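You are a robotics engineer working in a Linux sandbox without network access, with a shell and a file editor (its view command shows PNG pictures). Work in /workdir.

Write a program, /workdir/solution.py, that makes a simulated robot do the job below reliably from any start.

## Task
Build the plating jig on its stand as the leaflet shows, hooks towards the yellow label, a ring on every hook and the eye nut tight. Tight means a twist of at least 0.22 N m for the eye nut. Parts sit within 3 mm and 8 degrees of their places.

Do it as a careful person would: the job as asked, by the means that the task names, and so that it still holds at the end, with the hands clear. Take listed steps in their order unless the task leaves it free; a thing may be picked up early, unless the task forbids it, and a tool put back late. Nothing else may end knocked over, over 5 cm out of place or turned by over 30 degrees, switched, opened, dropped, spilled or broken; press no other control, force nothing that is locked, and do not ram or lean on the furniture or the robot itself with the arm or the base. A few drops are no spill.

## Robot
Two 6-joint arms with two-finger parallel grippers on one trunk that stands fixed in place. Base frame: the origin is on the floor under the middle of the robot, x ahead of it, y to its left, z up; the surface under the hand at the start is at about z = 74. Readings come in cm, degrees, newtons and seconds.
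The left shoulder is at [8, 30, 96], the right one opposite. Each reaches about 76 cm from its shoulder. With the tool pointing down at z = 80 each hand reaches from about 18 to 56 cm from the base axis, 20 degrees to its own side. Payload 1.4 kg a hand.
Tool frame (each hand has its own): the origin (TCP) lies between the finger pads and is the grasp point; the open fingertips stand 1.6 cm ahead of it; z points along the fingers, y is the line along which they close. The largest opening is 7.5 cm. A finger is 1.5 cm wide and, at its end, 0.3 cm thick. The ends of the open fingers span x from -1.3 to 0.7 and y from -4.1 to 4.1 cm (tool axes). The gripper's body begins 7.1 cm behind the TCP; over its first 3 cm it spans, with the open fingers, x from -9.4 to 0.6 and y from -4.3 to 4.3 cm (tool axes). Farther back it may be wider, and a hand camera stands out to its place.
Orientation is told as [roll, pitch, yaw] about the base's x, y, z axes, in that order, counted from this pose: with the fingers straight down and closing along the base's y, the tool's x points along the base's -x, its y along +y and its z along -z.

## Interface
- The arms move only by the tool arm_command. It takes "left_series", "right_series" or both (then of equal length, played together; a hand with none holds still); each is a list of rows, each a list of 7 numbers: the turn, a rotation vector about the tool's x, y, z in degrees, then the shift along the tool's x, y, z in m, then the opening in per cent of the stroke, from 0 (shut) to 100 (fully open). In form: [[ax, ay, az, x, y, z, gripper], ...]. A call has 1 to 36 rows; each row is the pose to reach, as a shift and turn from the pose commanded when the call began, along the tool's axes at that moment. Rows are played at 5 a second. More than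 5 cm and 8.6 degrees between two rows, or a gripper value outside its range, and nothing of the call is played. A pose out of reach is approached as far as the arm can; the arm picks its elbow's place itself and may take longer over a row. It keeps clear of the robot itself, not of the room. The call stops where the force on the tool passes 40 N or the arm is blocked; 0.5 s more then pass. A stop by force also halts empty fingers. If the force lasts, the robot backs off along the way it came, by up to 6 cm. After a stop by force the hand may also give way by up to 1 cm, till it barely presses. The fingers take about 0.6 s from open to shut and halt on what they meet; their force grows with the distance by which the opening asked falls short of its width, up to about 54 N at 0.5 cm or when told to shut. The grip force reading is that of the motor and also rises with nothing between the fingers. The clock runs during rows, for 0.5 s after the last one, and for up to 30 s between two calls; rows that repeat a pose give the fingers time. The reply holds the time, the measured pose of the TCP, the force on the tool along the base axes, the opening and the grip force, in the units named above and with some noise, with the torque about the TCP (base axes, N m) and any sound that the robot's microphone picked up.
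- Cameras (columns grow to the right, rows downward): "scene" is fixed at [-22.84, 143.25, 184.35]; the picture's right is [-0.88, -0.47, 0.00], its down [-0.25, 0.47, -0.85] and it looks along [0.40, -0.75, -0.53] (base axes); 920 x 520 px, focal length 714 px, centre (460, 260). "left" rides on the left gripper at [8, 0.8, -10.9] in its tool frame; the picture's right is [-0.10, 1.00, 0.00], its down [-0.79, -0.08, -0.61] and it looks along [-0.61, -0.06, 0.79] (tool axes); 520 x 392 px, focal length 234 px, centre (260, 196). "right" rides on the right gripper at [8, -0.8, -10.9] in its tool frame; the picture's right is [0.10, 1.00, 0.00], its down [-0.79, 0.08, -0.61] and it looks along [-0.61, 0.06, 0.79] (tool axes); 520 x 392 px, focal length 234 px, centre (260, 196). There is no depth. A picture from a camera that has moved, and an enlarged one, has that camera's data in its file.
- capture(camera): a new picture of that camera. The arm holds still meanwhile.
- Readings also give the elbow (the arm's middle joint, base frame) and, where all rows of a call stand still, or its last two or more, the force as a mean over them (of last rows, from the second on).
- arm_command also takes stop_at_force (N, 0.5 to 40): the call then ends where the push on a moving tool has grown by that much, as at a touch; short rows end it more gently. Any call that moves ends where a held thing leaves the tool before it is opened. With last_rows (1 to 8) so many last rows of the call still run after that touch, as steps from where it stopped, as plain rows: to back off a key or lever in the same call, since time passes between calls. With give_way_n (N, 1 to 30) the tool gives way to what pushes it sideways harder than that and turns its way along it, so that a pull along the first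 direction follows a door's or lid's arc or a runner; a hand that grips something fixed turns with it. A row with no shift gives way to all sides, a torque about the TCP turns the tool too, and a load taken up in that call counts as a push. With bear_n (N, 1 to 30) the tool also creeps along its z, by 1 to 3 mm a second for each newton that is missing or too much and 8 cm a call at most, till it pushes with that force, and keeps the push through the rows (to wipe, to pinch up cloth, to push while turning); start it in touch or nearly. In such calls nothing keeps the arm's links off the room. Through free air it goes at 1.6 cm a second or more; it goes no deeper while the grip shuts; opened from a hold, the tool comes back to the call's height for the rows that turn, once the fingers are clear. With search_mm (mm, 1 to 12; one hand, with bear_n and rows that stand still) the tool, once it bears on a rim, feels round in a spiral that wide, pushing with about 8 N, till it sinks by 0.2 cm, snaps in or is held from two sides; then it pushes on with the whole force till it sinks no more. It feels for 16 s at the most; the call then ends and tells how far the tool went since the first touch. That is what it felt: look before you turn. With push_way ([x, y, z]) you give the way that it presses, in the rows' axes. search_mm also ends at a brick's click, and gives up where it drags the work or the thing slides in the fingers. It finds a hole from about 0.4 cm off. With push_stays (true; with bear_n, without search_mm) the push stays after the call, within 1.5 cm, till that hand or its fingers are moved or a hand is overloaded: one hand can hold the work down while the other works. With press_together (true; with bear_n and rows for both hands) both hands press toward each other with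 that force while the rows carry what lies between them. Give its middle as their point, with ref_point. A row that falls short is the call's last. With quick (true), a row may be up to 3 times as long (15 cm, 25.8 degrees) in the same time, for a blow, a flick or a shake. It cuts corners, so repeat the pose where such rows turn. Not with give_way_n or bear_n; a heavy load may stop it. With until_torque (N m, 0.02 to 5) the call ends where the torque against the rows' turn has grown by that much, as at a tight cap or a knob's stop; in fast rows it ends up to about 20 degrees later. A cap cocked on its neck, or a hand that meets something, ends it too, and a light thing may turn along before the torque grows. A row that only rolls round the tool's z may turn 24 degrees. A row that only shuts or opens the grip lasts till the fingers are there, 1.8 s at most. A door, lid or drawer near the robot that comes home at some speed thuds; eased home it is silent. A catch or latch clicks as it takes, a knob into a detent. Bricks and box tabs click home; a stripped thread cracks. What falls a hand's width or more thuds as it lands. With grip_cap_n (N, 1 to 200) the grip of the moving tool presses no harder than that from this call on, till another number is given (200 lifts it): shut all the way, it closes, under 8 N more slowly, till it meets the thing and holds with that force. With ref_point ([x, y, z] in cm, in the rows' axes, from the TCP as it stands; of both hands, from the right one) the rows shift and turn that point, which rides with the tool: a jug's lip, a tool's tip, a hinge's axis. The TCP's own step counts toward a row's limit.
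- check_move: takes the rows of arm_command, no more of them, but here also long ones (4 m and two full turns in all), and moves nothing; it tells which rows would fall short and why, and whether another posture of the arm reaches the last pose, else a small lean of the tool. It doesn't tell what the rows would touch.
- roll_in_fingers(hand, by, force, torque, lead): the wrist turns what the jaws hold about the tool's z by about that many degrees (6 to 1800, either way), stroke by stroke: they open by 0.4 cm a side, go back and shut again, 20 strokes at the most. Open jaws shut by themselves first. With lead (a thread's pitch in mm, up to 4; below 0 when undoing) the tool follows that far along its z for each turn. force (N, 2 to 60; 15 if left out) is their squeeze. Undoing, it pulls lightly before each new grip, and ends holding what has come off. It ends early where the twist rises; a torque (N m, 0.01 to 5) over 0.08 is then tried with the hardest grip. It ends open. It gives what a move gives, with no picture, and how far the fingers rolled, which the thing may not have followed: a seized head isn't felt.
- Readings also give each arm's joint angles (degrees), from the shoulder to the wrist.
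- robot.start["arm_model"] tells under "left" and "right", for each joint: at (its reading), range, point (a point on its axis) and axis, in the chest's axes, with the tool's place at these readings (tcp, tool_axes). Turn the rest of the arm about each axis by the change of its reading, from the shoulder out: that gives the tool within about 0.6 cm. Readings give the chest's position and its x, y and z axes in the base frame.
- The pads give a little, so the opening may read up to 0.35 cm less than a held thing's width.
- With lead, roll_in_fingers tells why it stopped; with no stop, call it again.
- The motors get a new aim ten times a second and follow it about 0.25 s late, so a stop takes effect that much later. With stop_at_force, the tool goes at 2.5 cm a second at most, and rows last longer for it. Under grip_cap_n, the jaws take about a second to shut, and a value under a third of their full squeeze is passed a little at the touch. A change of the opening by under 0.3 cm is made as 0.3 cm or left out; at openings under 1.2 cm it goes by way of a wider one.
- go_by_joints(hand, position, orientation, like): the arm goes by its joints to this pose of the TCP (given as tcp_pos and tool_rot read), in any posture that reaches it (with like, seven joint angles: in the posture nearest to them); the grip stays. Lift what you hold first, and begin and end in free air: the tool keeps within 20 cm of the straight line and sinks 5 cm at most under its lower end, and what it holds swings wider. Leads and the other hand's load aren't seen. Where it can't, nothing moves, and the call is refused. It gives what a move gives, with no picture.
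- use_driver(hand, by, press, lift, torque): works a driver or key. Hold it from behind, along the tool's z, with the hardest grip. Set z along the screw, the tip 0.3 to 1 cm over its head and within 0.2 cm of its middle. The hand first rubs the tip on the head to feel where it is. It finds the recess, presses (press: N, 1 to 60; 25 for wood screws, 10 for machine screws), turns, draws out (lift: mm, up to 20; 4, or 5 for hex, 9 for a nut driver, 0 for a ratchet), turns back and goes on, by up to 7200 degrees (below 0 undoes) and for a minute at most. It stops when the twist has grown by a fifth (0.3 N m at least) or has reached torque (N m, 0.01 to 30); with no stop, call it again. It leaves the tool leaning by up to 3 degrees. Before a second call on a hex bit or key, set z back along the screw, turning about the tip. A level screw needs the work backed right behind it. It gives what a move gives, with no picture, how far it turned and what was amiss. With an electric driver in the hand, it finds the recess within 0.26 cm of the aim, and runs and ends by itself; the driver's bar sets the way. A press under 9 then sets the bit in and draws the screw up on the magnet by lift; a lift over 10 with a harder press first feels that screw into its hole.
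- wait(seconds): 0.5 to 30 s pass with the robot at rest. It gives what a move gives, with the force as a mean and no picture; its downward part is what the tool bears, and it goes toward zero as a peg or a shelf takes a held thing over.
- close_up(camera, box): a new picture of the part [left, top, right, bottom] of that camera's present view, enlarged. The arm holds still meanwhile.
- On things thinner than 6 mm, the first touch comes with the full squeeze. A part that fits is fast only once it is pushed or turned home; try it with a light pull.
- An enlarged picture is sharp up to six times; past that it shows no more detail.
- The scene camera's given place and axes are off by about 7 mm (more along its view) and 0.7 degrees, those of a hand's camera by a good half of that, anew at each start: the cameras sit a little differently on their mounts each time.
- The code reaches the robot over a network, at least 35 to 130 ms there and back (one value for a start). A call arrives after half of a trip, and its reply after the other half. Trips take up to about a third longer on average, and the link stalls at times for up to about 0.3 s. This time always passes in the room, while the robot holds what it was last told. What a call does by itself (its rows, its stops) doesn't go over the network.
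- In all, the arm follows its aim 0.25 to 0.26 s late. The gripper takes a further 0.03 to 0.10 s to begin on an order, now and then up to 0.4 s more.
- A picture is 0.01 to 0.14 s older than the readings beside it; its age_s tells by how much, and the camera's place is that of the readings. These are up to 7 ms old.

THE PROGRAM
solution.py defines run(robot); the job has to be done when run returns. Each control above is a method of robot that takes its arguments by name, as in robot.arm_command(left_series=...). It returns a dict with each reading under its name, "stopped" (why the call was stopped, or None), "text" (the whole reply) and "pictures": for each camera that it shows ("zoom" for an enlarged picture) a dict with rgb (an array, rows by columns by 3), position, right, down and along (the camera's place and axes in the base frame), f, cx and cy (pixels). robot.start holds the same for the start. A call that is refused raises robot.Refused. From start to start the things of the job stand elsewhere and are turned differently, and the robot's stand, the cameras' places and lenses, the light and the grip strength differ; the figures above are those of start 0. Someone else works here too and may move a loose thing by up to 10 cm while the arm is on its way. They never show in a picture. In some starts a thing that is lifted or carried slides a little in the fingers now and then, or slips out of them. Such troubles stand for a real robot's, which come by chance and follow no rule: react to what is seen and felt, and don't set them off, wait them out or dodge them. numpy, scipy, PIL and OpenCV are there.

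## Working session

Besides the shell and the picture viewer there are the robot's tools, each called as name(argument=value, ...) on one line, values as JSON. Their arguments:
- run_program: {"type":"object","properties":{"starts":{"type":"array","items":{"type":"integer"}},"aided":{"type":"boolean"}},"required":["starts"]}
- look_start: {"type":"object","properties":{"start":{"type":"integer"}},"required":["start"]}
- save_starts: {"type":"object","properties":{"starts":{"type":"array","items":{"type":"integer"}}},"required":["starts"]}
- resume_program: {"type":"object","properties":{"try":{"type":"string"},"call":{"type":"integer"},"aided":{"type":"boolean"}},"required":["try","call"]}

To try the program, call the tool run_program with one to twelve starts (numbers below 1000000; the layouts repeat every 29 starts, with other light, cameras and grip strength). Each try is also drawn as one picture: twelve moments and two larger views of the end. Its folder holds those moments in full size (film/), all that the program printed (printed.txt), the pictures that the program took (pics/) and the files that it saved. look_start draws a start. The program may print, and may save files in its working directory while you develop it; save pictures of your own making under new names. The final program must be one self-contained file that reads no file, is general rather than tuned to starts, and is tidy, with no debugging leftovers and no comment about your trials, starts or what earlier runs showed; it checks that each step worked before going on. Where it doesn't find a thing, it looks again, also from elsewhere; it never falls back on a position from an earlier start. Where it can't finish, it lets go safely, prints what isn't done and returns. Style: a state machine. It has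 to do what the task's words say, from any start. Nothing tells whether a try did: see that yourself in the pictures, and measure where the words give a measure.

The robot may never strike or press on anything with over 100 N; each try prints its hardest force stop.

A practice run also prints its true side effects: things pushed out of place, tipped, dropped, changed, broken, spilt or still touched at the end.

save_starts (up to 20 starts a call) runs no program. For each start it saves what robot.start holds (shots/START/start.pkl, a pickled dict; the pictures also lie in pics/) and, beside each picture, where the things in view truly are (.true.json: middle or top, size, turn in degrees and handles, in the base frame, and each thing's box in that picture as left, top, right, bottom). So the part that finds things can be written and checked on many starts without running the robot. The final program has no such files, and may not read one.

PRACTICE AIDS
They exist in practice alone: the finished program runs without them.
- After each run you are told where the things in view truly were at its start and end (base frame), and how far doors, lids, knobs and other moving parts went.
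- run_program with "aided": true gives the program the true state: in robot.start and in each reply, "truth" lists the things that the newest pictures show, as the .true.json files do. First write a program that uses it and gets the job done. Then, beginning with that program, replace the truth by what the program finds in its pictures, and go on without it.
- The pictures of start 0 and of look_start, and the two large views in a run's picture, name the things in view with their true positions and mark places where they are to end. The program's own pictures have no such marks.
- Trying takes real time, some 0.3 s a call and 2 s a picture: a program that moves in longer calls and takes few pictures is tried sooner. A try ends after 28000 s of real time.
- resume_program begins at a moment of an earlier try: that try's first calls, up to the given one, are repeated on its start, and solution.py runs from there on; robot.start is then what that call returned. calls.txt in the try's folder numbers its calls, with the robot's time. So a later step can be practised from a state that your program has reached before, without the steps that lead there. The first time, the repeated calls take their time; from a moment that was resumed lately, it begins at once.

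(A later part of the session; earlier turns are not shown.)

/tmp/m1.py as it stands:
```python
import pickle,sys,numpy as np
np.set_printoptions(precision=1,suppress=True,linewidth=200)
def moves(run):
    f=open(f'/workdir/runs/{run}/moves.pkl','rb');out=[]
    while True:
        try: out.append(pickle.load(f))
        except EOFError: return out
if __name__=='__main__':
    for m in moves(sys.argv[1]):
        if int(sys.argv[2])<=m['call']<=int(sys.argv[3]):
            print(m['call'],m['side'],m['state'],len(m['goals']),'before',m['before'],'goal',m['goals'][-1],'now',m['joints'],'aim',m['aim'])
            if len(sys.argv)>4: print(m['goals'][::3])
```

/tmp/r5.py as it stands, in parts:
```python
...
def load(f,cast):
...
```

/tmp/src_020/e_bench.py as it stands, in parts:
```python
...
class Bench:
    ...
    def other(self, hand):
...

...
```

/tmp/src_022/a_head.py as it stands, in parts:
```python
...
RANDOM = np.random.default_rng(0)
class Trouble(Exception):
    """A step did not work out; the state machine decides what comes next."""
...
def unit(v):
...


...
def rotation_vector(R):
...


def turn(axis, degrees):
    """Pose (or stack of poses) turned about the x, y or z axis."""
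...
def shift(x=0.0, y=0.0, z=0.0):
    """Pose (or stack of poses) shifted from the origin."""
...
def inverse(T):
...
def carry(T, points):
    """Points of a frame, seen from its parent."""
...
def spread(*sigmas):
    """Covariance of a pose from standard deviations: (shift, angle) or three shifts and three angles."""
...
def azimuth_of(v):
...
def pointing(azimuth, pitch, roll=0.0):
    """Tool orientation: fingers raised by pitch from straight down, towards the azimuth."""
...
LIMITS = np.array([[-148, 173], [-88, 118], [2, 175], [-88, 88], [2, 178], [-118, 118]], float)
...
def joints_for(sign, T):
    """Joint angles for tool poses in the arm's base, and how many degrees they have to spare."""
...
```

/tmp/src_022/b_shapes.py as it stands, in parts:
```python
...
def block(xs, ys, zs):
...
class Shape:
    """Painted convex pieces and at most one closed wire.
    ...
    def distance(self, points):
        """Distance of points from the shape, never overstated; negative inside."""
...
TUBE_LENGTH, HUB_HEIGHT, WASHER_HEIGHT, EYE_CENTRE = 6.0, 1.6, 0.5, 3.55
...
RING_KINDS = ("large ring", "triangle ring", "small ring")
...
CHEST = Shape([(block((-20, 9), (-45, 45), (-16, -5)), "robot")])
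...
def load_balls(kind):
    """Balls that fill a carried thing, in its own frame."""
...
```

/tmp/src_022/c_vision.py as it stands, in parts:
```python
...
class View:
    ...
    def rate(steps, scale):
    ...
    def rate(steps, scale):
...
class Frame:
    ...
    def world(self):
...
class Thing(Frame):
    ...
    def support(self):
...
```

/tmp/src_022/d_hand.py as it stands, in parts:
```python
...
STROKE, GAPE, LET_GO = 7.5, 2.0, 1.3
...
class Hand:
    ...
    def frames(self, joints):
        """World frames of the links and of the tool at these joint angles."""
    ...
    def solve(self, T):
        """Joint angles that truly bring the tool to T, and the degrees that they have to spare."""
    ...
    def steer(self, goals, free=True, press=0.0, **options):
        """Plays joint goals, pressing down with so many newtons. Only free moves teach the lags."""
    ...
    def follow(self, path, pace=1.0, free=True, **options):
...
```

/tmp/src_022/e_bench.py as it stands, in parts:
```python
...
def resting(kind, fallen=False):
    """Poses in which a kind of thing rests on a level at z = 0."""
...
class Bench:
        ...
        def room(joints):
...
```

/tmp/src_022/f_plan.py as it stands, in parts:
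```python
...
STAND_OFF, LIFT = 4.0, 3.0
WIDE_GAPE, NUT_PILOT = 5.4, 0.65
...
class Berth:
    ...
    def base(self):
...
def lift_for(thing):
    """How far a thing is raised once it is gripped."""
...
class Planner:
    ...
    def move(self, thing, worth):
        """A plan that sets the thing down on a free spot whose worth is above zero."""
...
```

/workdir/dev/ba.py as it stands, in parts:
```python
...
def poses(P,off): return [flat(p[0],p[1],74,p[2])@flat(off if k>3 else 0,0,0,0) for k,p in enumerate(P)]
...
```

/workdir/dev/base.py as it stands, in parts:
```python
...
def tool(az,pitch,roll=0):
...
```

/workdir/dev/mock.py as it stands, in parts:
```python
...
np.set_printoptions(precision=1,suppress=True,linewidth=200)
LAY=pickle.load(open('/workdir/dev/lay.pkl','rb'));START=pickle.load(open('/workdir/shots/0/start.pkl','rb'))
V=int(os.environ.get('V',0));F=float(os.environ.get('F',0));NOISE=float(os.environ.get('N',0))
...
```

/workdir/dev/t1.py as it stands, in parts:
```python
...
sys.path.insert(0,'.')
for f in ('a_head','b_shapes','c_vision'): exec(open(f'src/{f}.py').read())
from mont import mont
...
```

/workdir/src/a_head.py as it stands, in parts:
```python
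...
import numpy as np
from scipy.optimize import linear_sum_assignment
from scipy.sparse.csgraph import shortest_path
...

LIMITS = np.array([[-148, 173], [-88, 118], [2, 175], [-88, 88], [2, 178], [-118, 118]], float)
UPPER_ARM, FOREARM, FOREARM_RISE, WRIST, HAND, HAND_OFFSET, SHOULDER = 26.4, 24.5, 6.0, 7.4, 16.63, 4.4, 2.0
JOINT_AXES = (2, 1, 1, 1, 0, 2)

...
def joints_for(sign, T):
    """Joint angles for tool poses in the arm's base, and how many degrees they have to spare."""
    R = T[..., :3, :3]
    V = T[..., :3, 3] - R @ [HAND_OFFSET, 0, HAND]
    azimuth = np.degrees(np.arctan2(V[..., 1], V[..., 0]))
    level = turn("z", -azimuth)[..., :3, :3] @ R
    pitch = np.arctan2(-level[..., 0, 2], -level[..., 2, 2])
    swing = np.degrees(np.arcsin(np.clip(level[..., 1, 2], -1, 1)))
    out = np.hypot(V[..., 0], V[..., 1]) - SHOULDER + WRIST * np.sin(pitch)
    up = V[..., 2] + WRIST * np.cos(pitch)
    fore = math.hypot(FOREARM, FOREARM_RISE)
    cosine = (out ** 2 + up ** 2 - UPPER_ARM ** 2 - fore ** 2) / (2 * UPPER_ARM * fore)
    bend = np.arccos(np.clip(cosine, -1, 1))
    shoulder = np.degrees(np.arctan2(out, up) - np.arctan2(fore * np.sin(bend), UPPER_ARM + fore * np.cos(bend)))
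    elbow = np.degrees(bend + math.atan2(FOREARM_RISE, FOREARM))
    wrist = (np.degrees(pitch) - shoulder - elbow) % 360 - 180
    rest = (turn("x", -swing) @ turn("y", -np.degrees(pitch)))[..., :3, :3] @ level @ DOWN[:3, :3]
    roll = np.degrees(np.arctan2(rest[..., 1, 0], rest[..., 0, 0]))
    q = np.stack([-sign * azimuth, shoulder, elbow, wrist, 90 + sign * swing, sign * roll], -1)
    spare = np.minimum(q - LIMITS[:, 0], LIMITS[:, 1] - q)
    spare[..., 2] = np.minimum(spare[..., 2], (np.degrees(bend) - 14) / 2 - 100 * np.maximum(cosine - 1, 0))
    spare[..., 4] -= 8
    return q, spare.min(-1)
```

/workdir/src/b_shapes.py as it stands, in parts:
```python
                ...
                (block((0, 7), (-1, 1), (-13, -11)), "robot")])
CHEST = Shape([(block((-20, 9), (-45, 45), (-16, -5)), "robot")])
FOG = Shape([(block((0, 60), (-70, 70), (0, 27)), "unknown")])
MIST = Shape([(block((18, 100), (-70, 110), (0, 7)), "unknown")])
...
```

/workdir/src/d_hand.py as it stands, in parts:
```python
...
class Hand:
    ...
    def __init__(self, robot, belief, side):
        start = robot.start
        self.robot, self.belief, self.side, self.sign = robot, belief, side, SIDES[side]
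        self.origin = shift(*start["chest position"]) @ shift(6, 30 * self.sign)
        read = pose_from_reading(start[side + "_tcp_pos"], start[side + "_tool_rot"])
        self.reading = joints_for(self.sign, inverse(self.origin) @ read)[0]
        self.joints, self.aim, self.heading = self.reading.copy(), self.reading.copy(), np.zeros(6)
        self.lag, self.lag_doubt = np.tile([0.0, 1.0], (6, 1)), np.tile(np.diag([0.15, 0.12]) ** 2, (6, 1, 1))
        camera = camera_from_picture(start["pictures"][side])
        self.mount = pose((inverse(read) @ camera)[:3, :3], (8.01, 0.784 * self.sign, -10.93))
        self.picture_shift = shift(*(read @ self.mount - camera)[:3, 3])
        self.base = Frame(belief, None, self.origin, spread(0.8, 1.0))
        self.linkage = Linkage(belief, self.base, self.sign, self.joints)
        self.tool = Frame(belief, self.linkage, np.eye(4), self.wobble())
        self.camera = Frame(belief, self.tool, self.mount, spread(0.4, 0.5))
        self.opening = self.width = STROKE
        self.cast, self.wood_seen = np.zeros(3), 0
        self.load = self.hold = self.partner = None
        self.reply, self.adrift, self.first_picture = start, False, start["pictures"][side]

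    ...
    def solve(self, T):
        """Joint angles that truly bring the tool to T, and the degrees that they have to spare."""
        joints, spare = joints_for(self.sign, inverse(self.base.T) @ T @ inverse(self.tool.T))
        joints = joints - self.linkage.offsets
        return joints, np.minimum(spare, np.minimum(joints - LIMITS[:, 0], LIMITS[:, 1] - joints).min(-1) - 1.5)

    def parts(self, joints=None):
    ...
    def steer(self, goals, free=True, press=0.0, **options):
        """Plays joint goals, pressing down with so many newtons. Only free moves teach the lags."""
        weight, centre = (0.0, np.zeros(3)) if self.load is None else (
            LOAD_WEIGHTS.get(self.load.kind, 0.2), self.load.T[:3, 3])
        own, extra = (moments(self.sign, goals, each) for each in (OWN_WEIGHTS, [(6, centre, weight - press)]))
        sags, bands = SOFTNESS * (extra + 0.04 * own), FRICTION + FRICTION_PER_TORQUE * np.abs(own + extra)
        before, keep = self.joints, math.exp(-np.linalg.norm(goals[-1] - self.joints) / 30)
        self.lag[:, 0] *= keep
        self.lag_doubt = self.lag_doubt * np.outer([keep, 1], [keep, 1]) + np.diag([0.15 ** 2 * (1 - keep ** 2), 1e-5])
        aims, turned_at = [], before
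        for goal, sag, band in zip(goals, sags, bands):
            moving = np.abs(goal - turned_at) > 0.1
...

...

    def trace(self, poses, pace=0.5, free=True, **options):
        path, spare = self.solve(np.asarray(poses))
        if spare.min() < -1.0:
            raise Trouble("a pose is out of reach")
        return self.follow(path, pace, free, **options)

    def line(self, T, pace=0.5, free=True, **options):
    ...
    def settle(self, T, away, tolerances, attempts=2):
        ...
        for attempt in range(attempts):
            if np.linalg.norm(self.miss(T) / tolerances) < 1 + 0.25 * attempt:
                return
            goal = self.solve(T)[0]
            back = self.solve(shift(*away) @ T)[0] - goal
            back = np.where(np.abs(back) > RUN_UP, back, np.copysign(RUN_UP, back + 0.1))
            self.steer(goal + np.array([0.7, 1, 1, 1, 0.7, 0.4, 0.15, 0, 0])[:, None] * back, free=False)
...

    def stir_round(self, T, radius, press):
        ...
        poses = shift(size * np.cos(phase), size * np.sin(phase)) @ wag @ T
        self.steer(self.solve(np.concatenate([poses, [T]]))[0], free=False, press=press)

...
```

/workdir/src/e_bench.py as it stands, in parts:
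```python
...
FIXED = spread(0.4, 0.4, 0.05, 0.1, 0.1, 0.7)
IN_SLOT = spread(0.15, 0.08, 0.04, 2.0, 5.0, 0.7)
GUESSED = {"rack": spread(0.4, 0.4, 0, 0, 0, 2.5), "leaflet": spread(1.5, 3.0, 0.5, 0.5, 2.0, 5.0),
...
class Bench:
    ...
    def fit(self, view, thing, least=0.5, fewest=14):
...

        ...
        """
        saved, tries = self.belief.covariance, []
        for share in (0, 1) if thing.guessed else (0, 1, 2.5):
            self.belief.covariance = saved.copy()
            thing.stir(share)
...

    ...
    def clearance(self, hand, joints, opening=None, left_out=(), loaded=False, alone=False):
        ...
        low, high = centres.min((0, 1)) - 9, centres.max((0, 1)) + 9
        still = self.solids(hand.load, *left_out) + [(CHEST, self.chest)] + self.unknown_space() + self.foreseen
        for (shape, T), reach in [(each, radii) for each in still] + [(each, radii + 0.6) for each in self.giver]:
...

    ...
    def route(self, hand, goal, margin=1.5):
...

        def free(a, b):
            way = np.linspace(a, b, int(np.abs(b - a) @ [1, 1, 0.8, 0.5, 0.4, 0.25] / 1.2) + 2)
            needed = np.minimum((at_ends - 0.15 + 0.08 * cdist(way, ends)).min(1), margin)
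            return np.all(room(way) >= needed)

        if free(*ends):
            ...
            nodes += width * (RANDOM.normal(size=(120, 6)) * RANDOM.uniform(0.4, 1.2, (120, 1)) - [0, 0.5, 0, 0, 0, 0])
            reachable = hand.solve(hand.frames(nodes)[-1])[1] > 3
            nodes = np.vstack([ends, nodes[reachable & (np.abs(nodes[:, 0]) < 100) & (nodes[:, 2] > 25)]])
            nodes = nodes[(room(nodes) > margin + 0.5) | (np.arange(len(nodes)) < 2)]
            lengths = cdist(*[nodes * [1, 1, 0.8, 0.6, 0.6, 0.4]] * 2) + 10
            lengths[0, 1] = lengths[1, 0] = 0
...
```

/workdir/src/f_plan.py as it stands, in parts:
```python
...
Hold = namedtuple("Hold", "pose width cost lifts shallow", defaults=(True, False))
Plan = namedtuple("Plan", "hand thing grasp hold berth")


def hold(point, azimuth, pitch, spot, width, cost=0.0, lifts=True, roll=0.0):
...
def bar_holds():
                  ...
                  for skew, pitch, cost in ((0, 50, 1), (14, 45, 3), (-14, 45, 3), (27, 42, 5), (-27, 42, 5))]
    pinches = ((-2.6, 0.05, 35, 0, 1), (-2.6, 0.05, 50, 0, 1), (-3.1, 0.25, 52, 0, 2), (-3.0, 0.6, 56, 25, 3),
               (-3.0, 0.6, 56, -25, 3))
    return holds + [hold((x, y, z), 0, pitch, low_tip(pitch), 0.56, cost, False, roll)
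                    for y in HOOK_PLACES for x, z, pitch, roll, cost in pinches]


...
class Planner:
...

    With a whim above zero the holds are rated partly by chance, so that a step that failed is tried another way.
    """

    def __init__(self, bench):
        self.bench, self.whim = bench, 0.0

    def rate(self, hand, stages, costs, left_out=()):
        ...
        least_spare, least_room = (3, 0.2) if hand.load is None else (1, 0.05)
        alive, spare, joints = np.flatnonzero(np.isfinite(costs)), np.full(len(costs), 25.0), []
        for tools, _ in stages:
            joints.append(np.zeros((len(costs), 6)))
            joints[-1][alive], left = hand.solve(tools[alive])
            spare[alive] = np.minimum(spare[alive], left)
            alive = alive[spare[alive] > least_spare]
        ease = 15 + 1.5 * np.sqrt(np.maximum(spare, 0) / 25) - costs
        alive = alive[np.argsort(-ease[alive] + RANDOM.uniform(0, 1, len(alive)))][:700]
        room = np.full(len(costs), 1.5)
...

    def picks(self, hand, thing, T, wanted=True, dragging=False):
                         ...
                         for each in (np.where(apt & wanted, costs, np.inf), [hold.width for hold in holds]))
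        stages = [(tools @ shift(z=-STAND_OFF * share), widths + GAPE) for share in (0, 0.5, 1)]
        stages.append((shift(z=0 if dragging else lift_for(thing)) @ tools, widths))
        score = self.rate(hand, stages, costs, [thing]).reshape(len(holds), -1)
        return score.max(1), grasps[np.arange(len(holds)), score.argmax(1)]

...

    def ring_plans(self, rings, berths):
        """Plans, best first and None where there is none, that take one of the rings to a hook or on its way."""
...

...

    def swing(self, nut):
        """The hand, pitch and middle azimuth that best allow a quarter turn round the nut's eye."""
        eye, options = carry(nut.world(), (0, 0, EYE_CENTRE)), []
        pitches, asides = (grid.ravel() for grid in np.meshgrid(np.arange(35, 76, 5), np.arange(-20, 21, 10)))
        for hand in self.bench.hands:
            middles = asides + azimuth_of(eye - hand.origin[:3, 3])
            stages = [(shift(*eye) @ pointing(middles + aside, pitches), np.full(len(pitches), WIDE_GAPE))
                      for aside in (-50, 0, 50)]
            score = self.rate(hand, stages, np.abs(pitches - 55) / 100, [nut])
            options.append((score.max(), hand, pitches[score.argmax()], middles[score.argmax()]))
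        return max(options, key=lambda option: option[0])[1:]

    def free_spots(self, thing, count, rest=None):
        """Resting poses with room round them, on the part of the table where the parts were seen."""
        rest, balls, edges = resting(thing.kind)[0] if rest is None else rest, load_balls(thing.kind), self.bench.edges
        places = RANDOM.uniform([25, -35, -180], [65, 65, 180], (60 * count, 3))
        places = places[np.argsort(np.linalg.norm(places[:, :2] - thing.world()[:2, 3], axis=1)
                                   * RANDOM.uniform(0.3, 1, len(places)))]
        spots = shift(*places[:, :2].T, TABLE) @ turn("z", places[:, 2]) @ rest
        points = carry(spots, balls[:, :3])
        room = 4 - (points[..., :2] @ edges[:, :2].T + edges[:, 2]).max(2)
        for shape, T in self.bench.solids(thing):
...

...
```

```bash
cd /workdir; sed -n 455,520p runs/022_start130/log.txt | cut -c1-170; cat /tmp/mv.py
```

```text
[471s c268] == check cpu 62
[471s c269]   p117 l f506 stand ok q1.00 n28 s0 [ 0.09 -0.   -0.02 -0.   -0.02  0.01]
[471s c269]   p117 l f506 tube ok q1.00 n90 s0 [ 0.08 -0.    0.06 -0.12 -0.66 -0.03]
[471s c269] == choose cpu 62
[471s c269]   plan left bar [47.14 41.61 75.44] z [ 0.25 -0.5  -0.83] cost 0.00 w 2.8 to [36.25 45.43 74.  ]
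[471s c269] == reach cpu 66
[481s c270]   mv l 20 at [45.87 43.91 80.79] miss [-0.02  0.02  0.04] 0.2 F [-3.4, -2.5, 0.3] w 4.83 0.1
[481s c271]   p118 l f298 bar ok q0.86 n190 s6 [ 0.99  1.12 -1.06  2.98  4.47  3.29]
[481s c271] !! reach: the bar is not as it was seen
[481s c271] == recover cpu 67
[481s c271] == choose cpu 67
[481s c271]   plan left bar [48.02 42.68 74.61] z [ 0.21 -0.44 -0.87] cost 0.00 w 2.8 to [39.43 49.06 74.  ]
[481s c271] == reach cpu 71
[487s c272]   mv l 4 at [47.   44.67 80.02] miss [-0.04 -0.05  0.02] 0.2 F [-4.3, -2.9, 0.4] w 4.83 0.0
[487s c273]   p119 l f299 bar ok q0.85 n193 s1 [ 0.05 -0.   -0.18 -0.08  0.24 -0.05]
[487s c273] == grasp cpu 72
[489s c274]   mv l 5 at [47.47 43.63 78.5 ] miss [-0.2   0.05  0.76] 0.4 F [-0.1, 0.1, 6.6] w 4.83 0.1
[489s c275]   p120 l f234 bar ok q0.89 n181 s1 [ 0.06 -0.02 -0.13 -0.02 -0.06 -0.08]
[491s c276]   mv l 6 at [47.68 42.35 76.09] miss [-0.35 -0.56 -0.27] 2.0 F [-0.4, 1.0, 4.8] w 4.79 0.0
[494s c277]   mv l 9 at [47.9  42.64 76.11] miss [-0.14 -0.26 -0.26] 0.5 F [0.4, 0.8, 1.8] w 4.83 0.0
[497s c278]   mv l 9 at [48.08 42.75 76.33] miss [ 0.04 -0.15 -0.06] 0.2 F [0.1, 0.4, 2.1] w 4.83 0.1
[498s c279]   grip (0, 4) 2.75 50.9
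[498s c279] == lift cpu 72
[501s c280]   mv l 6 at [48.   42.74 79.03] miss [-0.09 -0.03 -0.29] 0.4 F [-0.8, 1.1, -5.0] w 2.75 51.2
[501s c281]   p121 l f234 bar ok q0.83 n154 s1 [ 0.05 -0.19 -0.08 -0.47 -0.01  0.18]
[501s c281] == bring cpu 72
[509s c282]   mv l 35 at [39.38 48.71 78.77] miss [-0.05 -0.13 -0.14] 0.5 F [3.3, 0.9, -4.0] w 2.75 51.3
[509s c282] == set_down cpu 72
[509s c283]   p122 l f234 bar ok q0.85 n199 s0 [-0.    0.1  -0.05  0.36  0.09  0.02]
[511s c284]   mv l 7 at [39.2  48.88 76.24] miss [-0.23  0.06  0.24] 0.8 F [0.8, -1.4, 4.1] w 2.75 50.6
[511s c284] == release cpu 72
[513s c285]   grip (4.1, 3) 4.05 0.0
[515s c286]   mv l 8 at [39.23 46.93 79.71] miss [-0.07  0.02 -0.01] 0.4 F [-0.3, 0.9, -2.4] w 4.08 0.1
[515s c286] == check cpu 72
[515s c287]   p123 l f303 bar ok q0.74 n199 s2 [ 0.25  0.57  0.12  0.33 -0.22  1.63]
[515s c287] == choose cpu 72
[515s c287]   plan left bar [39.58 49.44 74.  ] z [ 0.73  0.04 -0.68] cost 0.20 w 2.8 to [43.77 18.52 89.3 ]
[515s c287] == reach cpu 73
[520s c288]   mv l 18 at [34.63 49.16 78.67] miss [0.05 0.07 0.06] 0.4 F [1.7, 1.2, -1.9] w 4.76 0.2
[520s c289]   p124 l f234 bar ok q0.77 n133 s1 [ 0.2  -0.19  0.15 -0.03 -0.14 -0.06]
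[520s c289] == grasp cpu 73
[522s c290]   mv l 5 at [37.68 50.01 78.02] miss [1.17 0.91 1.15] 3.6 F [-3.2, -0.9, 4.8] w 4.76 0.0
[522s c291]   p125 l f234 bar ok q0.75 n178 s1 [ 0.48  0.32 -0.11  0.18  0.15 -4.91]
[524s c292]   mv l 8 at [39.24 50.12 77.05] miss [1.23 0.49 1.26] 3.9 F [-1.7, -1.5, 5.5] w 4.76 0.0
[527s c293]   mv l 9 at [38.39 49.91 76.31] miss [0.39 0.29 0.52] 1.2 F [-2.8, -1.0, 5.1] w 4.76 0.1
[529s c294]   mv l 9 at [37.74 49.46 75.81] miss [-0.25 -0.16  0.01] 0.7 F [-6.8, -1.4, 8.8] w 4.76 0.1
[536s c295]   grip (0, 4) 3.81 52.0
[536s c295] !! grasp: the bar is not between the fingers
[536s c295] == recover cpu 73
[537s c296]   grip (4.8, 3) 4.79 0.0
[540s c297]   mv l 9 at [34.32 49.18 78.14] miss [-0.2  -0.02 -0.4 ] 0.7 F [2.7, 0.8, -1.4] w 4.79 0.1
[540s c297] == choose cpu 73
[540s c297]   plan left bar [40.09 49.56 74.01] z [ 0.69 -0.02 -0.72] cost 0.20 w 2.8 to [43.76 18.54 89.3 ]
[540s c297] == reach cpu 73
[541s c298]   mv l 4 at [35.08 49.49 78.45] miss [-0.17 -0.19 -0.26] 0.3 F [-2.4, -1.5, 1.9] w 4.79 0.0
[541s c299]   p126 l f234 bar ok q0.83 n131 s3 [ 0.47 -0.5   0.03 -0.08 -0.05 -0.29]
[541s c299] == grasp cpu 73
[543s c300]   mv l 5 at [37.28 49.28 76.88] miss [-0.11  0.04 -0.06] 0.6 F [-2.8, -0.7, 2.4] w 4.79 0.5
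[543s c301]   p127 l f234 bar ok q0.83 n144 s1 [ 0.15 -0.08  0.01  0.09 -0.03 -0.19]
[545s c302]   mv l 5 at [38.35 49.29 75.85] miss [-0.15  0.11 -0.01] 0.4 F [-2.6, -0.4, 2.3] w 4.79 0.3
[551s c303]   grip (0, 4) 3.84 51.1
[551s c303] !! grasp: the bar is not between the fingers
[551s c303] == recover cpu 74
[553s c304]   grip (4.8, 3) 4.83 0.0
[555s c305]   mv l 8 at [35.08 49.48 78.39] miss [-0.   -0.07 -0.04] 0.2 F [3.3, 1.6, -1.8] w 4.83 0.0
[555s c305] == choose cpu 74
import sys;sys.path.insert(0,'/workdir')
from mont import mont
run=sys.argv[1];ks=[int(k) for k in sys.argv[2:]]
mont([f'/workdir/runs/{run}/o{k:03d}.jpg' for k in ks],'/workdir/v/a.png',4 if len(ks)>6 else 3,0.8 if len(ks)>6 else 1,ks)
```

```bash
cd /workdir; python /tmp/mv.py 022_start130 119 121 122 123 124 127
```

```text
(no output)
```

View /workdir/v/a.png

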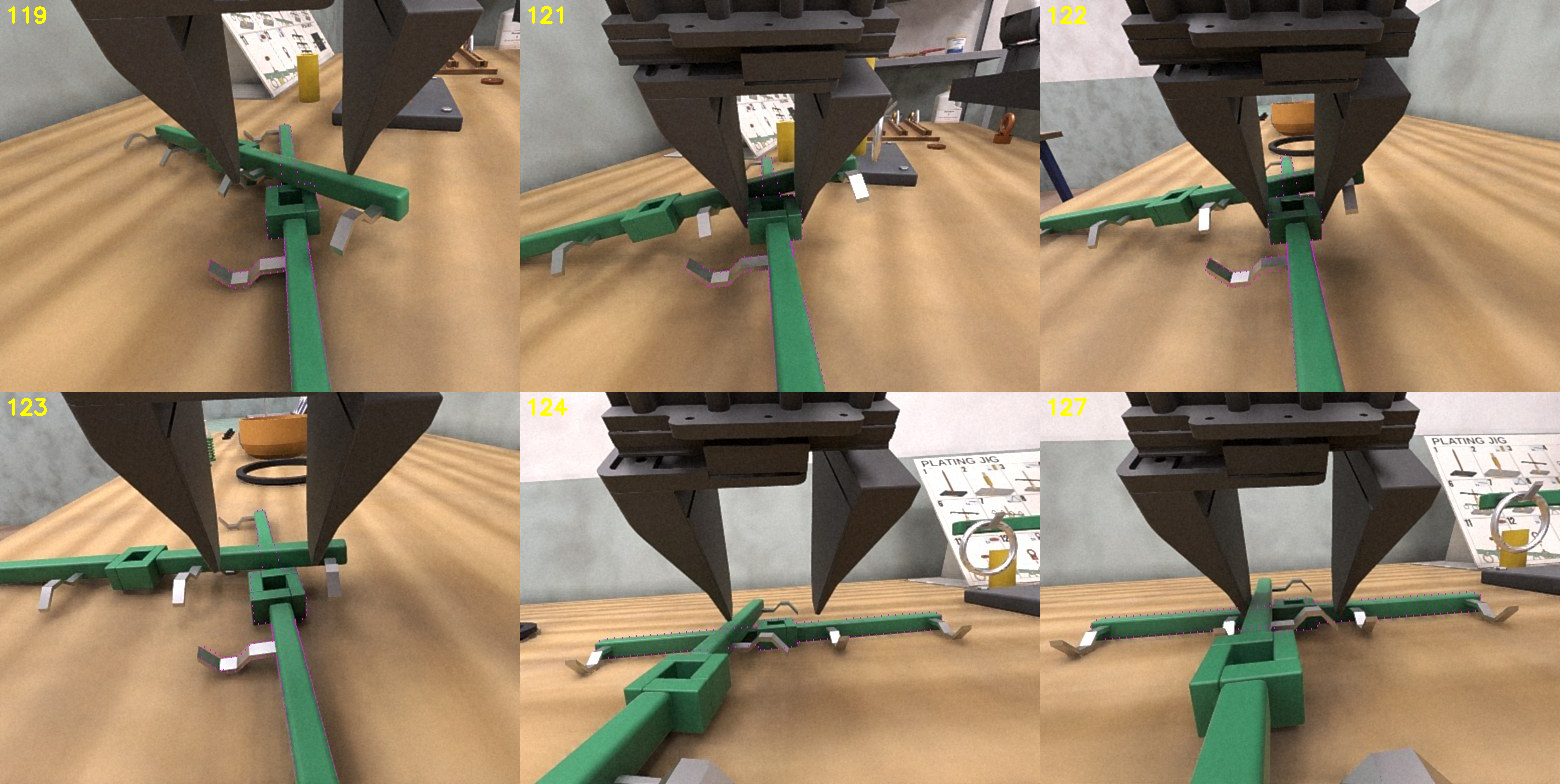

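```bash
cd /workdir; cat > /tmp/e1.py <<'E'
import sys;sys.path.insert(0,'/workdir/dev');from ed import sub
# ---- kinematics
sub('a_head','from scipy.optimize import linear_sum_assignment','from scipy.optimize import least_squares, linear_sum_assignment')
sub('a_head','''[2, 178], [-118, 118]], float)
''','''[2, 178], [-118, 118]], float)
USABLE = LIMITS + np.array([[1.5, -1.5], [1.5, -1.5], [25, -1.5], [1.5, -1.5], [8, -8], [1.5, -1.5]])
''')
sub('a_head','''and how many degrees they have to spare."""''','''and how many degrees each has to spare."""''')
sub('a_head','    return q, spare.min(-1)\n','    return q, spare\n')
sub('d_hand','''        """Joint angles that truly bring the tool to T, and the degrees that they have to spare."""
        joints, spare = joints_for(self.sign, inverse(self.base.T) @ T @ inverse(self.tool.T))
        joints = joints - self.linkage.offsets
        return joints, np.minimum(spare, np.minimum(joints - LIMITS[:, 0], LIMITS[:, 1] - joints).min(-1) - 1.5)
''','''        """Joint angles that truly bring the tool to T, and the degrees by which the tool could still turn."""
        joints, spare = joints_for(self.sign, inverse(self.base.T) @ T @ inverse(self.tool.T))
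        joints = joints - self.linkage.offsets
        spare = np.minimum(spare, np.minimum(joints - USABLE[:, 0], USABLE[:, 1] - joints))
        spare[..., [3, 5]] *= np.abs(np.sin(np.radians(joints[..., [4]])))
        return joints, spare.min(-1)

    def lean_to(self, T, start):
        """Joint angles for a pose just out of reach: the tool, or its load, gets to its place but leans a little."""
        point = np.zeros(3) if self.load is None else self.load.T[:3, 3]

        def miss(joints):
            off = inverse(T) @ self.frames(joints)[-1]
            return np.r_[carry(off, point) - point, 3 * rotation_vector(off[:3, :3])]

        found = least_squares(miss, np.clip(start, *USABLE.T), bounds=USABLE.T, ftol=1e-3, max_nfev=25)
        if np.linalg.norm(found.fun[:3]) > 0.5 or np.linalg.norm(found.fun[3:]) > 3 * math.radians(15):
            raise Trouble("a pose is out of reach")
        return found.x
''')
sub('d_hand','''        if spare.min() < -1.0:
            raise Trouble("a pose is out of reach")
        return self.follow''','''        for k in np.flatnonzero(spare < 0):
            path[k] = self.lean_to(poses[k], path[k - 1] if k else self.joints)
        return self.follow''')
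sub('d_hand','''            if np.linalg.norm(self.miss(T) / tolerances) < 1 + 0.25 * attempt:
                return
            goal = self.solve(T)[0]
            back = self.solve(shift(*away) @ T)[0] - goal
''','''            if np.linalg.norm(self.miss(T) / tolerances) < 1 + 0.25 * attempt:
                return
            goal, back = self.path_through([T, shift(*away) @ T])
            back -= goal
''')
sub('d_hand','''    def trace(self, poses, pace=0.5, free=True, **options):
        path, spare = self.solve(np.asarray(poses))
        for k in np.flatnonzero(spare < 0):
            path[k] = self.lean_to(poses[k], path[k - 1] if k else self.joints)
        return self.follow(path, pace, free, **options)
''','''    def path_through(self, poses):
        path, spare = self.solve(np.asarray(poses))
        for k in np.flatnonzero(spare < 0):
            path[k] = self.lean_to(poses[k], path[k - 1] if k else self.joints)
        return path

    def trace(self, poses, pace=0.5, free=True, **options):
        return self.follow(self.path_through(poses), pace, free, **options)
''')
sub('d_hand','self.steer(self.solve(np.concatenate([poses, [T]]))[0], free=False, press=press)','self.steer(self.path_through([*poses, T]), free=False, press=press)')
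sub('d_hand','''        before, keep = self.joints, math.exp(-np.linalg.norm(goals[-1] - self.joints) / 30)
''','''        self.goal, before, keep = goals[-1], self.joints, math.exp(-np.linalg.norm(goals[-1] - self.joints) / 30)
''')
sub('d_hand','''        self.joints, self.aim, self.heading = self.reading.copy(), self.reading.copy(), np.zeros(6)
''','''        self.joints = self.goal = self.aim = self.reading
        self.heading = np.zeros(6)
''')
# ---- the robot's own body
sub('b_shapes','''CHEST = Shape([(block((-20, 9), (-45, 45), (-16, -5)), "robot")])
''','''TRUNK = Shape([(block((-20, 12), (-47, 47), (-22, -9)), "robot"), (block((-20, 10), (-47, 47), (-9, -4)), "robot"),
               (block((-20, -4), (-6, 6), (-4, 70)), "robot")])
''')
sub('e_bench','(CHEST, self.chest)','(TRUNK, self.chest)')
# ---- routes
sub('e_bench','''        def free(a, b):
            way = np.linspace(a, b, int(np.abs(b - a) @ [1, 1, 0.8, 0.5, 0.4, 0.25] / 1.2) + 2)
            needed = np.minimum((at_ends - 0.15 + 0.08 * cdist(way, ends)).min(1), margin)
            return np.all(room(way) >= needed)
''','''        def surplus(joints):
            return room(joints) - np.minimum((at_ends - 0.15 + 0.08 * cdist(joints, ends)).min(1), margin)

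        def free(a, b):
            return surplus(np.linspace(a, b, int(np.abs(b - a) @ [1, 1, 0.8, 0.5, 0.4, 0.25] / 1.2) + 2)).min() >= 0
''')
sub('e_bench','''            reachable = hand.solve(hand.frames(nodes)[-1])[1] > 3
            nodes = np.vstack([ends, nodes[reachable & (np.abs(nodes[:, 0]) < 100) & (nodes[:, 2] > 25)]])
            nodes = nodes[(room(nodes) > margin + 0.5) | (np.arange(len(nodes)) < 2)]
''','''            retreats = RANDOM.uniform((-18, -14, -2), (4, 14, 24), (60, 3)) * RANDOM.uniform(0.1, 1, (60, 1))
            nodes = np.vstack([nodes, hand.solve(shift(*retreats.T) @ hand.frames(np.tile(ends, (30, 1)))[-1])[0]])
            reachable = hand.solve(hand.frames(nodes)[-1])[1] > 2
            nodes = nodes[reachable & (np.abs(nodes[:, 0]) < 100) & (nodes[:, 2] > 25)]
            nodes = np.vstack([ends, nodes[surplus(nodes) > 0.4]])
''')
# ---- held rings seen edge-on
sub('e_bench','''        saved, tries = self.belief.covariance, []
        for share in (0, 1) if thing.guessed else (0, 1, 2.5):
''','''        saved, tries, T = self.belief.covariance, [], thing.world()
        edge_on = thing.kind in RING_KINDS and thing.support() == "hand" and abs(unit(T[:3, 3] - view.eye) @ T[:3, 0]) < 0.4
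        for share in (0, 1) if thing.guessed else (0, 0.3, 0.7) if edge_on else (0, 1, 2.5):
''')
sub('e_bench','IN_SLOT = spread(0.15, 0.08, 0.04, 2.0, 5.0, 0.7)','IN_SLOT = spread(0.15, 0.08, 0.04, 2.0, 7.0, 0.7)')
# ---- holds
sub('f_plan','''    pinches = ((-2.6, 0.05, 35, 0, 1), (-2.6, 0.05, 50, 0, 1), (-3.1, 0.25, 52, 0, 2), (-3.0, 0.6, 56, 25, 3),
               (-3.0, 0.6, 56, -25, 3))
''','''    holds += [each._replace(pose=shift(z=HUB_HEIGHT) @ turn("x", 180) @ each.pose) for each in holds if each.lifts]
    pinches = [(-2.6, 0.05, 35, 0, 1), (-2.6, 0.05, 50, 0, 1), (-3.1, 0.25, 52, 0, 2)]
    pinches += [(-2.9, 0.3, 55, sign * roll, roll / 8) for roll in (15, 25) for sign in (1, -1)]
''')
sub('f_plan','''        stages = [(tools @ shift(z=-STAND_OFF * share), widths + GAPE) for share in (0, 0.5, 1)]
        stages.append((shift(z=0 if dragging else lift_for(thing)) @ tools, widths))
''','''        stages = [(tools @ shift(z=-STAND_OFF * share), widths + GAPE) for share in (0, 0.5, 1)]
        stages += [(tools, widths + 0.7), (shift(z=0 if dragging else lift_for(thing)) @ tools, widths)]
''')
sub('f_plan','''    With a whim above zero the holds are rated partly by chance, so that a step that failed is tried another way.
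    """

    def __init__(self, bench):
        self.bench, self.whim = bench, 0.0
''','''    So that a step that failed is tried another way, a whim above zero rates the holds partly by chance, and postures
    in which an arm has failed twice are shunned.
    """

    def __init__(self, bench):
        self.bench, self.whim, self.failures = bench, 0.0, []
''')
sub('f_plan','''        alive, spare, joints = np.flatnonzero(np.isfinite(costs)), np.full(len(costs), 25.0), []
        for tools, _ in stages:
            joints.append(np.zeros((len(costs), 6)))
            joints[-1][alive], left = hand.solve(tools[alive])
            spare[alive] = np.minimum(spare[alive], left)
            alive = alive[spare[alive] > least_spare]
''','''        alive, spare, joints = np.flatnonzero(np.isfinite(costs)), np.full(len(costs), 25.0), []
        failures = np.reshape([angles for each, angles in self.failures if each is hand], (-1, 6))
        for tools, _ in stages:
            joints.append(np.zeros((len(costs), 6)))
            joints[-1][alive], left = hand.solve(tools[alive])
            spare[alive] = np.minimum(spare[alive], left)
            alive = alive[(spare[alive] > least_spare) & ((cdist(joints[-1][alive], failures) < 15).sum(1) < 2)]
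''')
sub('f_plan','''    def ring_plans(self, rings, berths):''','''    def clearing_plans(self, parts):
        """Plans that take a part off another on which it has fallen."""
        def overlap(lifted, other):
            balls, T = load_balls(lifted.kind), inverse(other.world()) @ shift(z=[0.8, 1.6, 2.4]) @ lifted.world()
            return max((balls[:, 3] - other.shape.distance(points)).max() for points in carry(T, balls[:, :3]))

        for upper, lower in itertools.permutations([part for part in parts if part.parent is None], 2):
            if upper.tries["moved"] < 3 and overlap(lower, upper) > max(overlap(upper, lower), 0.3):
                yield self.move(upper, lambda spot: 1)

    def ring_plans(self, rings, berths):''')
sub('f_plan','''        """Resting poses with room round them, on the part of the table where the parts were seen."""
        rest, balls, edges = resting(thing.kind)[0] if rest is None else rest, load_balls(thing.kind), self.bench.edges
''','''        """Resting poses with room round them, on the part of the table where the parts were seen.

        A bar that lies upside down can be turned only as far as on to its back.
        """
        overturned = thing.kind == "bar" and thing.world()[2, 2] < -0.5
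        rest = resting(thing.kind, overturned)[-1] if rest is None else rest
        balls, edges = load_balls(thing.kind), self.bench.edges
''')
sub('f_plan','''    def swing(self, nut):
        """The hand, pitch and middle azimuth that best allow a quarter turn round the nut's eye."""
        eye, options = carry(nut.world(), (0, 0, EYE_CENTRE)), []
        pitches, asides = (grid.ravel() for grid in np.meshgrid(np.arange(35, 76, 5), np.arange(-20, 21, 10)))
        for hand in self.bench.hands:
            middles = asides + azimuth_of(eye - hand.origin[:3, 3])
            stages = [(shift(*eye) @ pointing(middles + aside, pitches), np.full(len(pitches), WIDE_GAPE))
                      for aside in (-50, 0, 50)]
            score = self.rate(hand, stages, np.abs(pitches - 55) / 100, [nut])
            options.append((score.max(), hand, pitches[score.argmax()], middles[score.argmax()]))
        return max(options, key=lambda option: option[0])[1:]
''','''    def swing(self, nut, flat):
        """The best way to swing a hand round the nut's eye, or None.

        A wide swing allows a quarter turn from any start; a flat one is short and begins flat on the eye.
        """
        eye, half, options = carry(nut.world(), (0, 0, EYE_CENTRE)), 20 if flat else 50, []
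        for hand in self.bench.hands:
            middles = (azimuth_of(nut.world()[:, 0]) + np.array([95, -85]) - half if flat else
                       azimuth_of(eye - hand.origin[:3, 3]) + np.arange(-20, 21, 10))
            pitches, middles = (grid.ravel() for grid in np.meshgrid(np.arange(25, 86, 5), middles))
            tools = [shift(*eye) @ pointing(middles + aside, pitches) for aside in (half, 0, -half)]
            stages = [(T, np.full(len(T), WIDE_GAPE)) for T in tools + [tools[0] @ shift(z=-STAND_OFF)] * flat]
            score = self.rate(hand, stages, np.abs(pitches - 55) / 50, [nut])
            options += [(score.max(), Swing(hand, pitches[score.argmax()], middles[score.argmax()], half, flat))]
        score, swing = max(options, key=lambda option: option[0])
        return swing if score > 0 else None
''')
sub('f_plan','''Plan = namedtuple("Plan", "hand thing grasp hold berth")
''','''Plan = namedtuple("Plan", "hand thing grasp hold berth")
Swing = namedtuple("Swing", "hand pitch middle half flat")
''')
E
python /tmp/e1.py && python /tmp/tw.py runs/022_start13{1,2,3,4,5,7,9} 2>&1 | tail -60; cat /tmp/tw.py
```

```text
Traceback (most recent call last):
  File "/tmp/tw.py", line 5, in <module>
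    ms=moves(run)
  File "/tmp/m1.py", line 4, in moves
    f=open(f'/workdir/runs/{run}/moves.pkl','rb');out=[]
FileNotFoundError: [Errno 2] No such file or directory: '/workdir/runs/runs/022_start131/moves.pkl'
import sys;sys.path.insert(0,'/tmp')
from m1 import *
np.set_printoptions(precision=2)
for run in sys.argv[1:]:
    ms=moves(run)
    print(run,'idle',np.array([m['ft'][5] for m in ms if m['state']=='wind' and not m['free']]))
    print('    tighten',[(m['call'],m['ft'][5]) for m in ms if m['state']=='tighten'])
```

```bash
cd /workdir; python /tmp/tw.py 022_start13{1,2,3,4,5,7,9} 2>&1 | tail -60; sed -n 1255,1312p runs/022_start132/log.txt | cut -c1-150
```

```text
022_start131 idle [ 0.11  0.08  0.09  0.06  0.07  0.1   0.07 -0.11 -0.08  0.12  0.08  0.1   0.11 -0.09]
    tighten [(656, 0.13), (657, 0.12), (658, 0.12), (660, 0.02), (666, 0.07), (667, 0.09), (668, 0.11), (670, 0.04), (697, 0.36), (698, 0.39), (699, 0.43), (700, 0.45), (702, 0.01), (704, 0.08)]
022_start132 idle [ 0.09  0.13  0.1   0.15  0.09  0.1   0.13  0.06  0.1  -0.1   0.13  0.12 -0.09  0.09 -0.16]
    tighten [(735, 0.09), (736, 0.06), (737, 0.08), (739, 0.05), (755, 0.09), (756, 0.07), (757, 0.09), (759, 0.07), (770, 0.15), (771, 0.25), (772, 0.29), (773, 0.31), (774, 0.38), (775, 0.38), (776, 0.41), (777, 0.49), (779, 0.17), (781, 0.07)]
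022_start133 idle [ 0.08  0.07  0.08  0.08  0.08  0.08  0.1   0.1   0.12 -0.1   0.12  0.08  0.11 -0.15]
    tighten [(637, 0.1), (638, 0.07), (639, 0.11), (641, 0.05), (663, 0.34), (664, 0.34), (665, 0.33), (666, 0.4), (667, 0.38), (668, 0.46), (670, 0.01), (672, 0.09)]
022_start134 idle [ 0.07 -0.08  0.11 -0.08  0.1   0.11  0.08  0.11  0.13  0.09  0.11  0.1   0.13 -0.01  0.06]
    tighten [(684, 0.12), (685, 0.12), (686, 0.1), (688, -0.01), (699, 0.09), (700, 0.1), (701, 0.09), (703, 0.0), (754, 0.22), (755, 0.27), (756, 0.27), (757, 0.24), (758, 0.34), (759, 0.34), (760, 0.35), (761, 0.4), (763, 0.1), (770, 0.44), (771, 0.51), (773, 0.03), (775, -0.08)]
022_start135 idle [-0.12  0.1   0.09  0.1   0.09  0.11  0.1   0.09  0.09  0.11  0.09  0.07 -0.19 -0.4  -0.45]
    tighten [(556, 0.07), (557, 0.11), (558, 0.11), (560, 0.01), (622, 0.18), (623, 0.22), (624, 0.2), (625, 0.23), (626, 0.22), (627, 0.27), (628, 0.25), (629, 0.28), (631, 0.06), (637, 0.24), (638, 0.35), (639, 0.36), (640, 0.2), (642, -0.04), (649, 0.22), (650, 0.48), (652, 0.01), (654, -0.05)]
022_start137 idle [ 0.07 -0.1  -0.14  0.08  0.11  0.1   0.1   0.07  0.09  0.08  0.11  0.13  0.08  0.12 -0.21 -0.05 -0.16 -0.01 -0.1  -0.33]
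    tighten [(604, 0.09), (605, 0.1), (606, 0.1), (608, -0.01), (614, 0.15), (615, 0.07), (616, 0.11), (618, -0.02), (679, 0.32), (680, 0.31), (681, 0.3), (682, 0.25), (683, 0.27), (684, 0.08), (686, -0.07), (693, 0.11), (694, 0.09), (695, 0.15), (697, 0.01), (703, 0.25), (704, 0.28), (705, 0.3), (706, 0.1), (708, -0.05), (715, 0.14), (716, 0.14), (717, 0.13), (719, 0.05), (725, 0.31), (726, 0.37), (727, 0.3), (729, -0.06), (736, 0.33), (737, 0.4), (738, 0.19), (740, -0.09), (742, 0.07)]
022_start139 idle [-0.06 -0.11  0.11  0.12  0.08  0.12  0.09  0.12  0.08  0.08  0.13  0.11  0.07  0.04]
    tighten [(557, 0.07), (558, 0.06), (559, 0.11), (561, 0.0), (567, 0.1), (568, 0.09), (569, 0.11), (571, 0.04), (633, 0.25), (634, 0.28), (635, 0.32), (636, 0.39), (637, 0.35), (638, 0.37), (639, 0.43), (640, 0.45), (642, 0.26), (644, 0.04)]
[1438s c732]   p298 l f475 stand NO q0.00 n0 s0 [0. 0. 0. 0. 0. 0.]
[1438s c732]   p298 l f475 nut ok q0.80 n161 s9 [-0.58 -0.08 -0.16  0.38 -0.03 -1.56]
[1440s c733]   grip (0, 3) 3.38 56.8
[1441s c734] STOPPED stopped in row 3 (left hand): the torque grew by the amount asked; the commanded pose is now the measured one
[1441s c734]   mv l 30 at [ 59.32   3.49 102.78] miss [-0.07 -0.36  0.31] 86.8 F [-2.6, 5.8, -3.6] w 3.38 57.0
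[1441s c734] == tighten cpu 187
[1443s c735]   mv l 3 at [ 59.39   3.6  102.88] miss [0.11 0.1  0.12] 1.3 F [4.4, -3.9, 1.0] w 3.38 56.7
[1444s c736]   mv l 3 at [ 59.34   3.59 102.86] miss [0.11 0.08 0.12] 1.3 F [5.7, -3.9, 0.8] w 3.37 57.3
[1445s c737]   mv l 3 at [ 59.35   3.58 102.85] miss [0.13 0.06 0.12] 1.4 F [4.5, -4.0, 1.0] w 3.37 56.8
[1447s c739]   mv l 1 at [ 59.34   3.58 102.77] miss [ 0.    0.   -0.08] 0.1 F [-3.1, 1.5, -0.9] w 3.37 57.0
[1449s c740]   grip (5.4, 3) 5.37 0.1
[1449s c740] == wind cpu 187
[1450s c741]   mv l 2 at [ 59.25   3.53 102.57] miss [-0.03 -0.06  0.02] 0.2 F [4.4, -3.9, 1.4] w 5.37 0.0
[1450s c742]   p299 l f475 stand NO q0.00 n0 s0 [0. 0. 0. 0. 0. 0.]
[1450s c742]   p299 l f475 nut ok q0.80 n161 s6 [-0.44 -0.01  0.1  -0.07 -0.29  0.11]
[1451s c743]   grip (0, 3) 3.37 56.2
[1459s c744]   mv l 26 at [ 59.32   3.83 102.3 ] miss [-0.01 -0.12 -0.3 ] 0.9 F [-7.8, 0.0, 0.2] w 3.37 56.9
[1461s c745]   grip (5.4, 3) 5.37 0.1
[1461s c745] == wind cpu 187
[1466s c746]   mv l 18 at [ 59.3    3.47 102.52] miss [ 0.04 -0.1  -0.04] 0.3 F [-5.6, 5.3, -2.3] w 5.37 0.0
[1466s c747]   p300 l f458 stand NO q0.00 n0 s0 [0. 0. 0. 0. 0. 0.]
[1466s c747]   p300 l f458 nut ok q0.82 n74 s1 [0.21 0.05 0.1  0.08 0.08 1.3 ]
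[1467s c748]   grip (0, 3) 0.68 57.1
[1478s c749]   mv l 31 at [ 59.37   3.69 102.61] miss [-0.04 -0.05 -0.  ] 0.6 F [-7.5, 0.9, 0.5] w 0.68 57.1
[1479s c750]   grip (5.4, 3) 5.37 0.0
[1479s c750] == wind cpu 187
[1484s c751]   mv l 18 at [ 59.31   3.56 102.55] miss [ 0.04 -0.   -0.01] 0.3 F [-4.1, 6.3, -2.3] w 5.37 0.1
[1484s c752]   p301 l f471 stand NO q0.00 n0 s0 [0. 0. 0. 0. 0. 0.]
[1484s c752]   p301 l f471 nut ok q0.81 n153 s6 [-0.46 -0.1  -0.16  0.27 -0.03 -1.19]
[1485s c753]   grip (0, 3) 3.37 57.5
[1486s c754] STOPPED stopped in row 3 (left hand): the torque grew by the amount asked; the commanded pose is now the measured one
[1486s c754]   mv l 30 at [ 59.3    3.47 102.74] miss [-0.03 -0.38  0.32] 86.9 F [-2.9, 5.9, -4.9] w 3.37 56.9
[1486s c754] == tighten cpu 187
[1488s c755]   mv l 3 at [ 59.39   3.6  102.87] miss [0.13 0.13 0.15] 1.8 F [5.0, -4.8, 1.7] w 3.37 57.0
[1489s c756]   mv l 3 at [ 59.35   3.58 102.86] miss [0.13 0.12 0.16] 1.7 F [5.3, -3.6, 0.7] w 3.37 56.6
[1490s c757]   mv l 3 at [ 59.36   3.56 102.83] miss [0.16 0.09 0.14] 1.9 F [6.0, -5.1, 1.0] w 3.37 57.3
[1492s c759]   mv l 1 at [ 59.33   3.59 102.73] miss [-0.03  0.02 -0.1 ] 0.1 F [-3.0, 3.3, -4.3] w 3.37 57.2
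[1494s c760]   grip (5.4, 3) 5.37 0.0
[1494s c760] == wind cpu 187
[1495s c761]   mv l 2 at [ 59.18   3.62 102.4 ] miss [-0.04  0.03 -0.1 ] 0.3 F [5.0, -4.3, 1.2] w 5.37 0.0
[1495s c762]   p302 l f476 stand NO q0.00 n0 s0 [0. 0. 0. 0. 0. 0.]
[1495s c762]   p302 l f476 nut ok q0.80 n159 s4 [-0.36 -0.01  0.07 -0.07 -0.25  0.53]
[1496s c763]   grip (0, 3) 3.37 56.6
[1504s c764]   mv l 27 at [ 59.26   3.87 102.12] miss [-0.04 -0.06 -0.4 ] 1.0 F [-7.4, 0.8, 0.3] w 3.37 56.7
[1505s c765]   grip (5.4, 3) 5.37 0.0
[1505s c765] == wind cpu 187
[1510s c766]   mv l 18 at [ 59.23   3.49 102.59] miss [ 0.01 -0.07  0.1 ] 0.1 F [-4.0, 6.0, -2.3] w 5.37 0.2
[1510s c767]   p303 l f455 stand NO q0.00 n0 s0 [0. 0. 0. 0. 0. 0.]
[1510s c767]   p303 l f455 nut ok q0.81 n73 s3 [0.28 0.03 0.14 0.04 0.08 1.92]
[1511s c768]   grip (0, 3) 0.66 57.6
[1519s c769] STOPPED stopped in row 23 (left hand): the torque grew by the amount asked; the commanded pose is now the measured one
[1519s c769]   mv l 31 at [ 59.16   3.49 102.7 ] miss [-0.17 -0.25  0.11] 27.1 F [1.8, -0.4, 3.1] w 0.66 57.0
[1519s c769] == tighten cpu 188
[1520s c770]   mv l 3 at [ 59.26   3.72 102.7 ] miss [0.1  0.22 0.  ] 2.9 F [-4.1, -0.2, 0.7] w 0.66 57.0
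[1522s c771]   mv l 3 at [ 59.25   3.74 102.65] miss [ 0.1   0.23 -0.04] 4.0 F [-4.6, -0.9, -1.2] w 0.66 56.9
[1523s c772]   mv l 3 at [ 59.28   3.76 102.63] miss [ 0.13  0.24 -0.07] 4.1 F [-3.6, -0.9, -1.1] w 0.68 57.0
[1525s c773]   mv l 3 at [ 59.29   3.77 102.62] miss [ 0.15  0.24 -0.07] 4.0 F [-3.9, -1.4, -1.3] w 0.68 56.9
[1526s c774]   mv l 3 at [ 59.29   3.77 102.62] miss [ 0.15  0.22 -0.07] 3.7 F [-7.0, -0.4, -2.1] w 0.68 56.7
```

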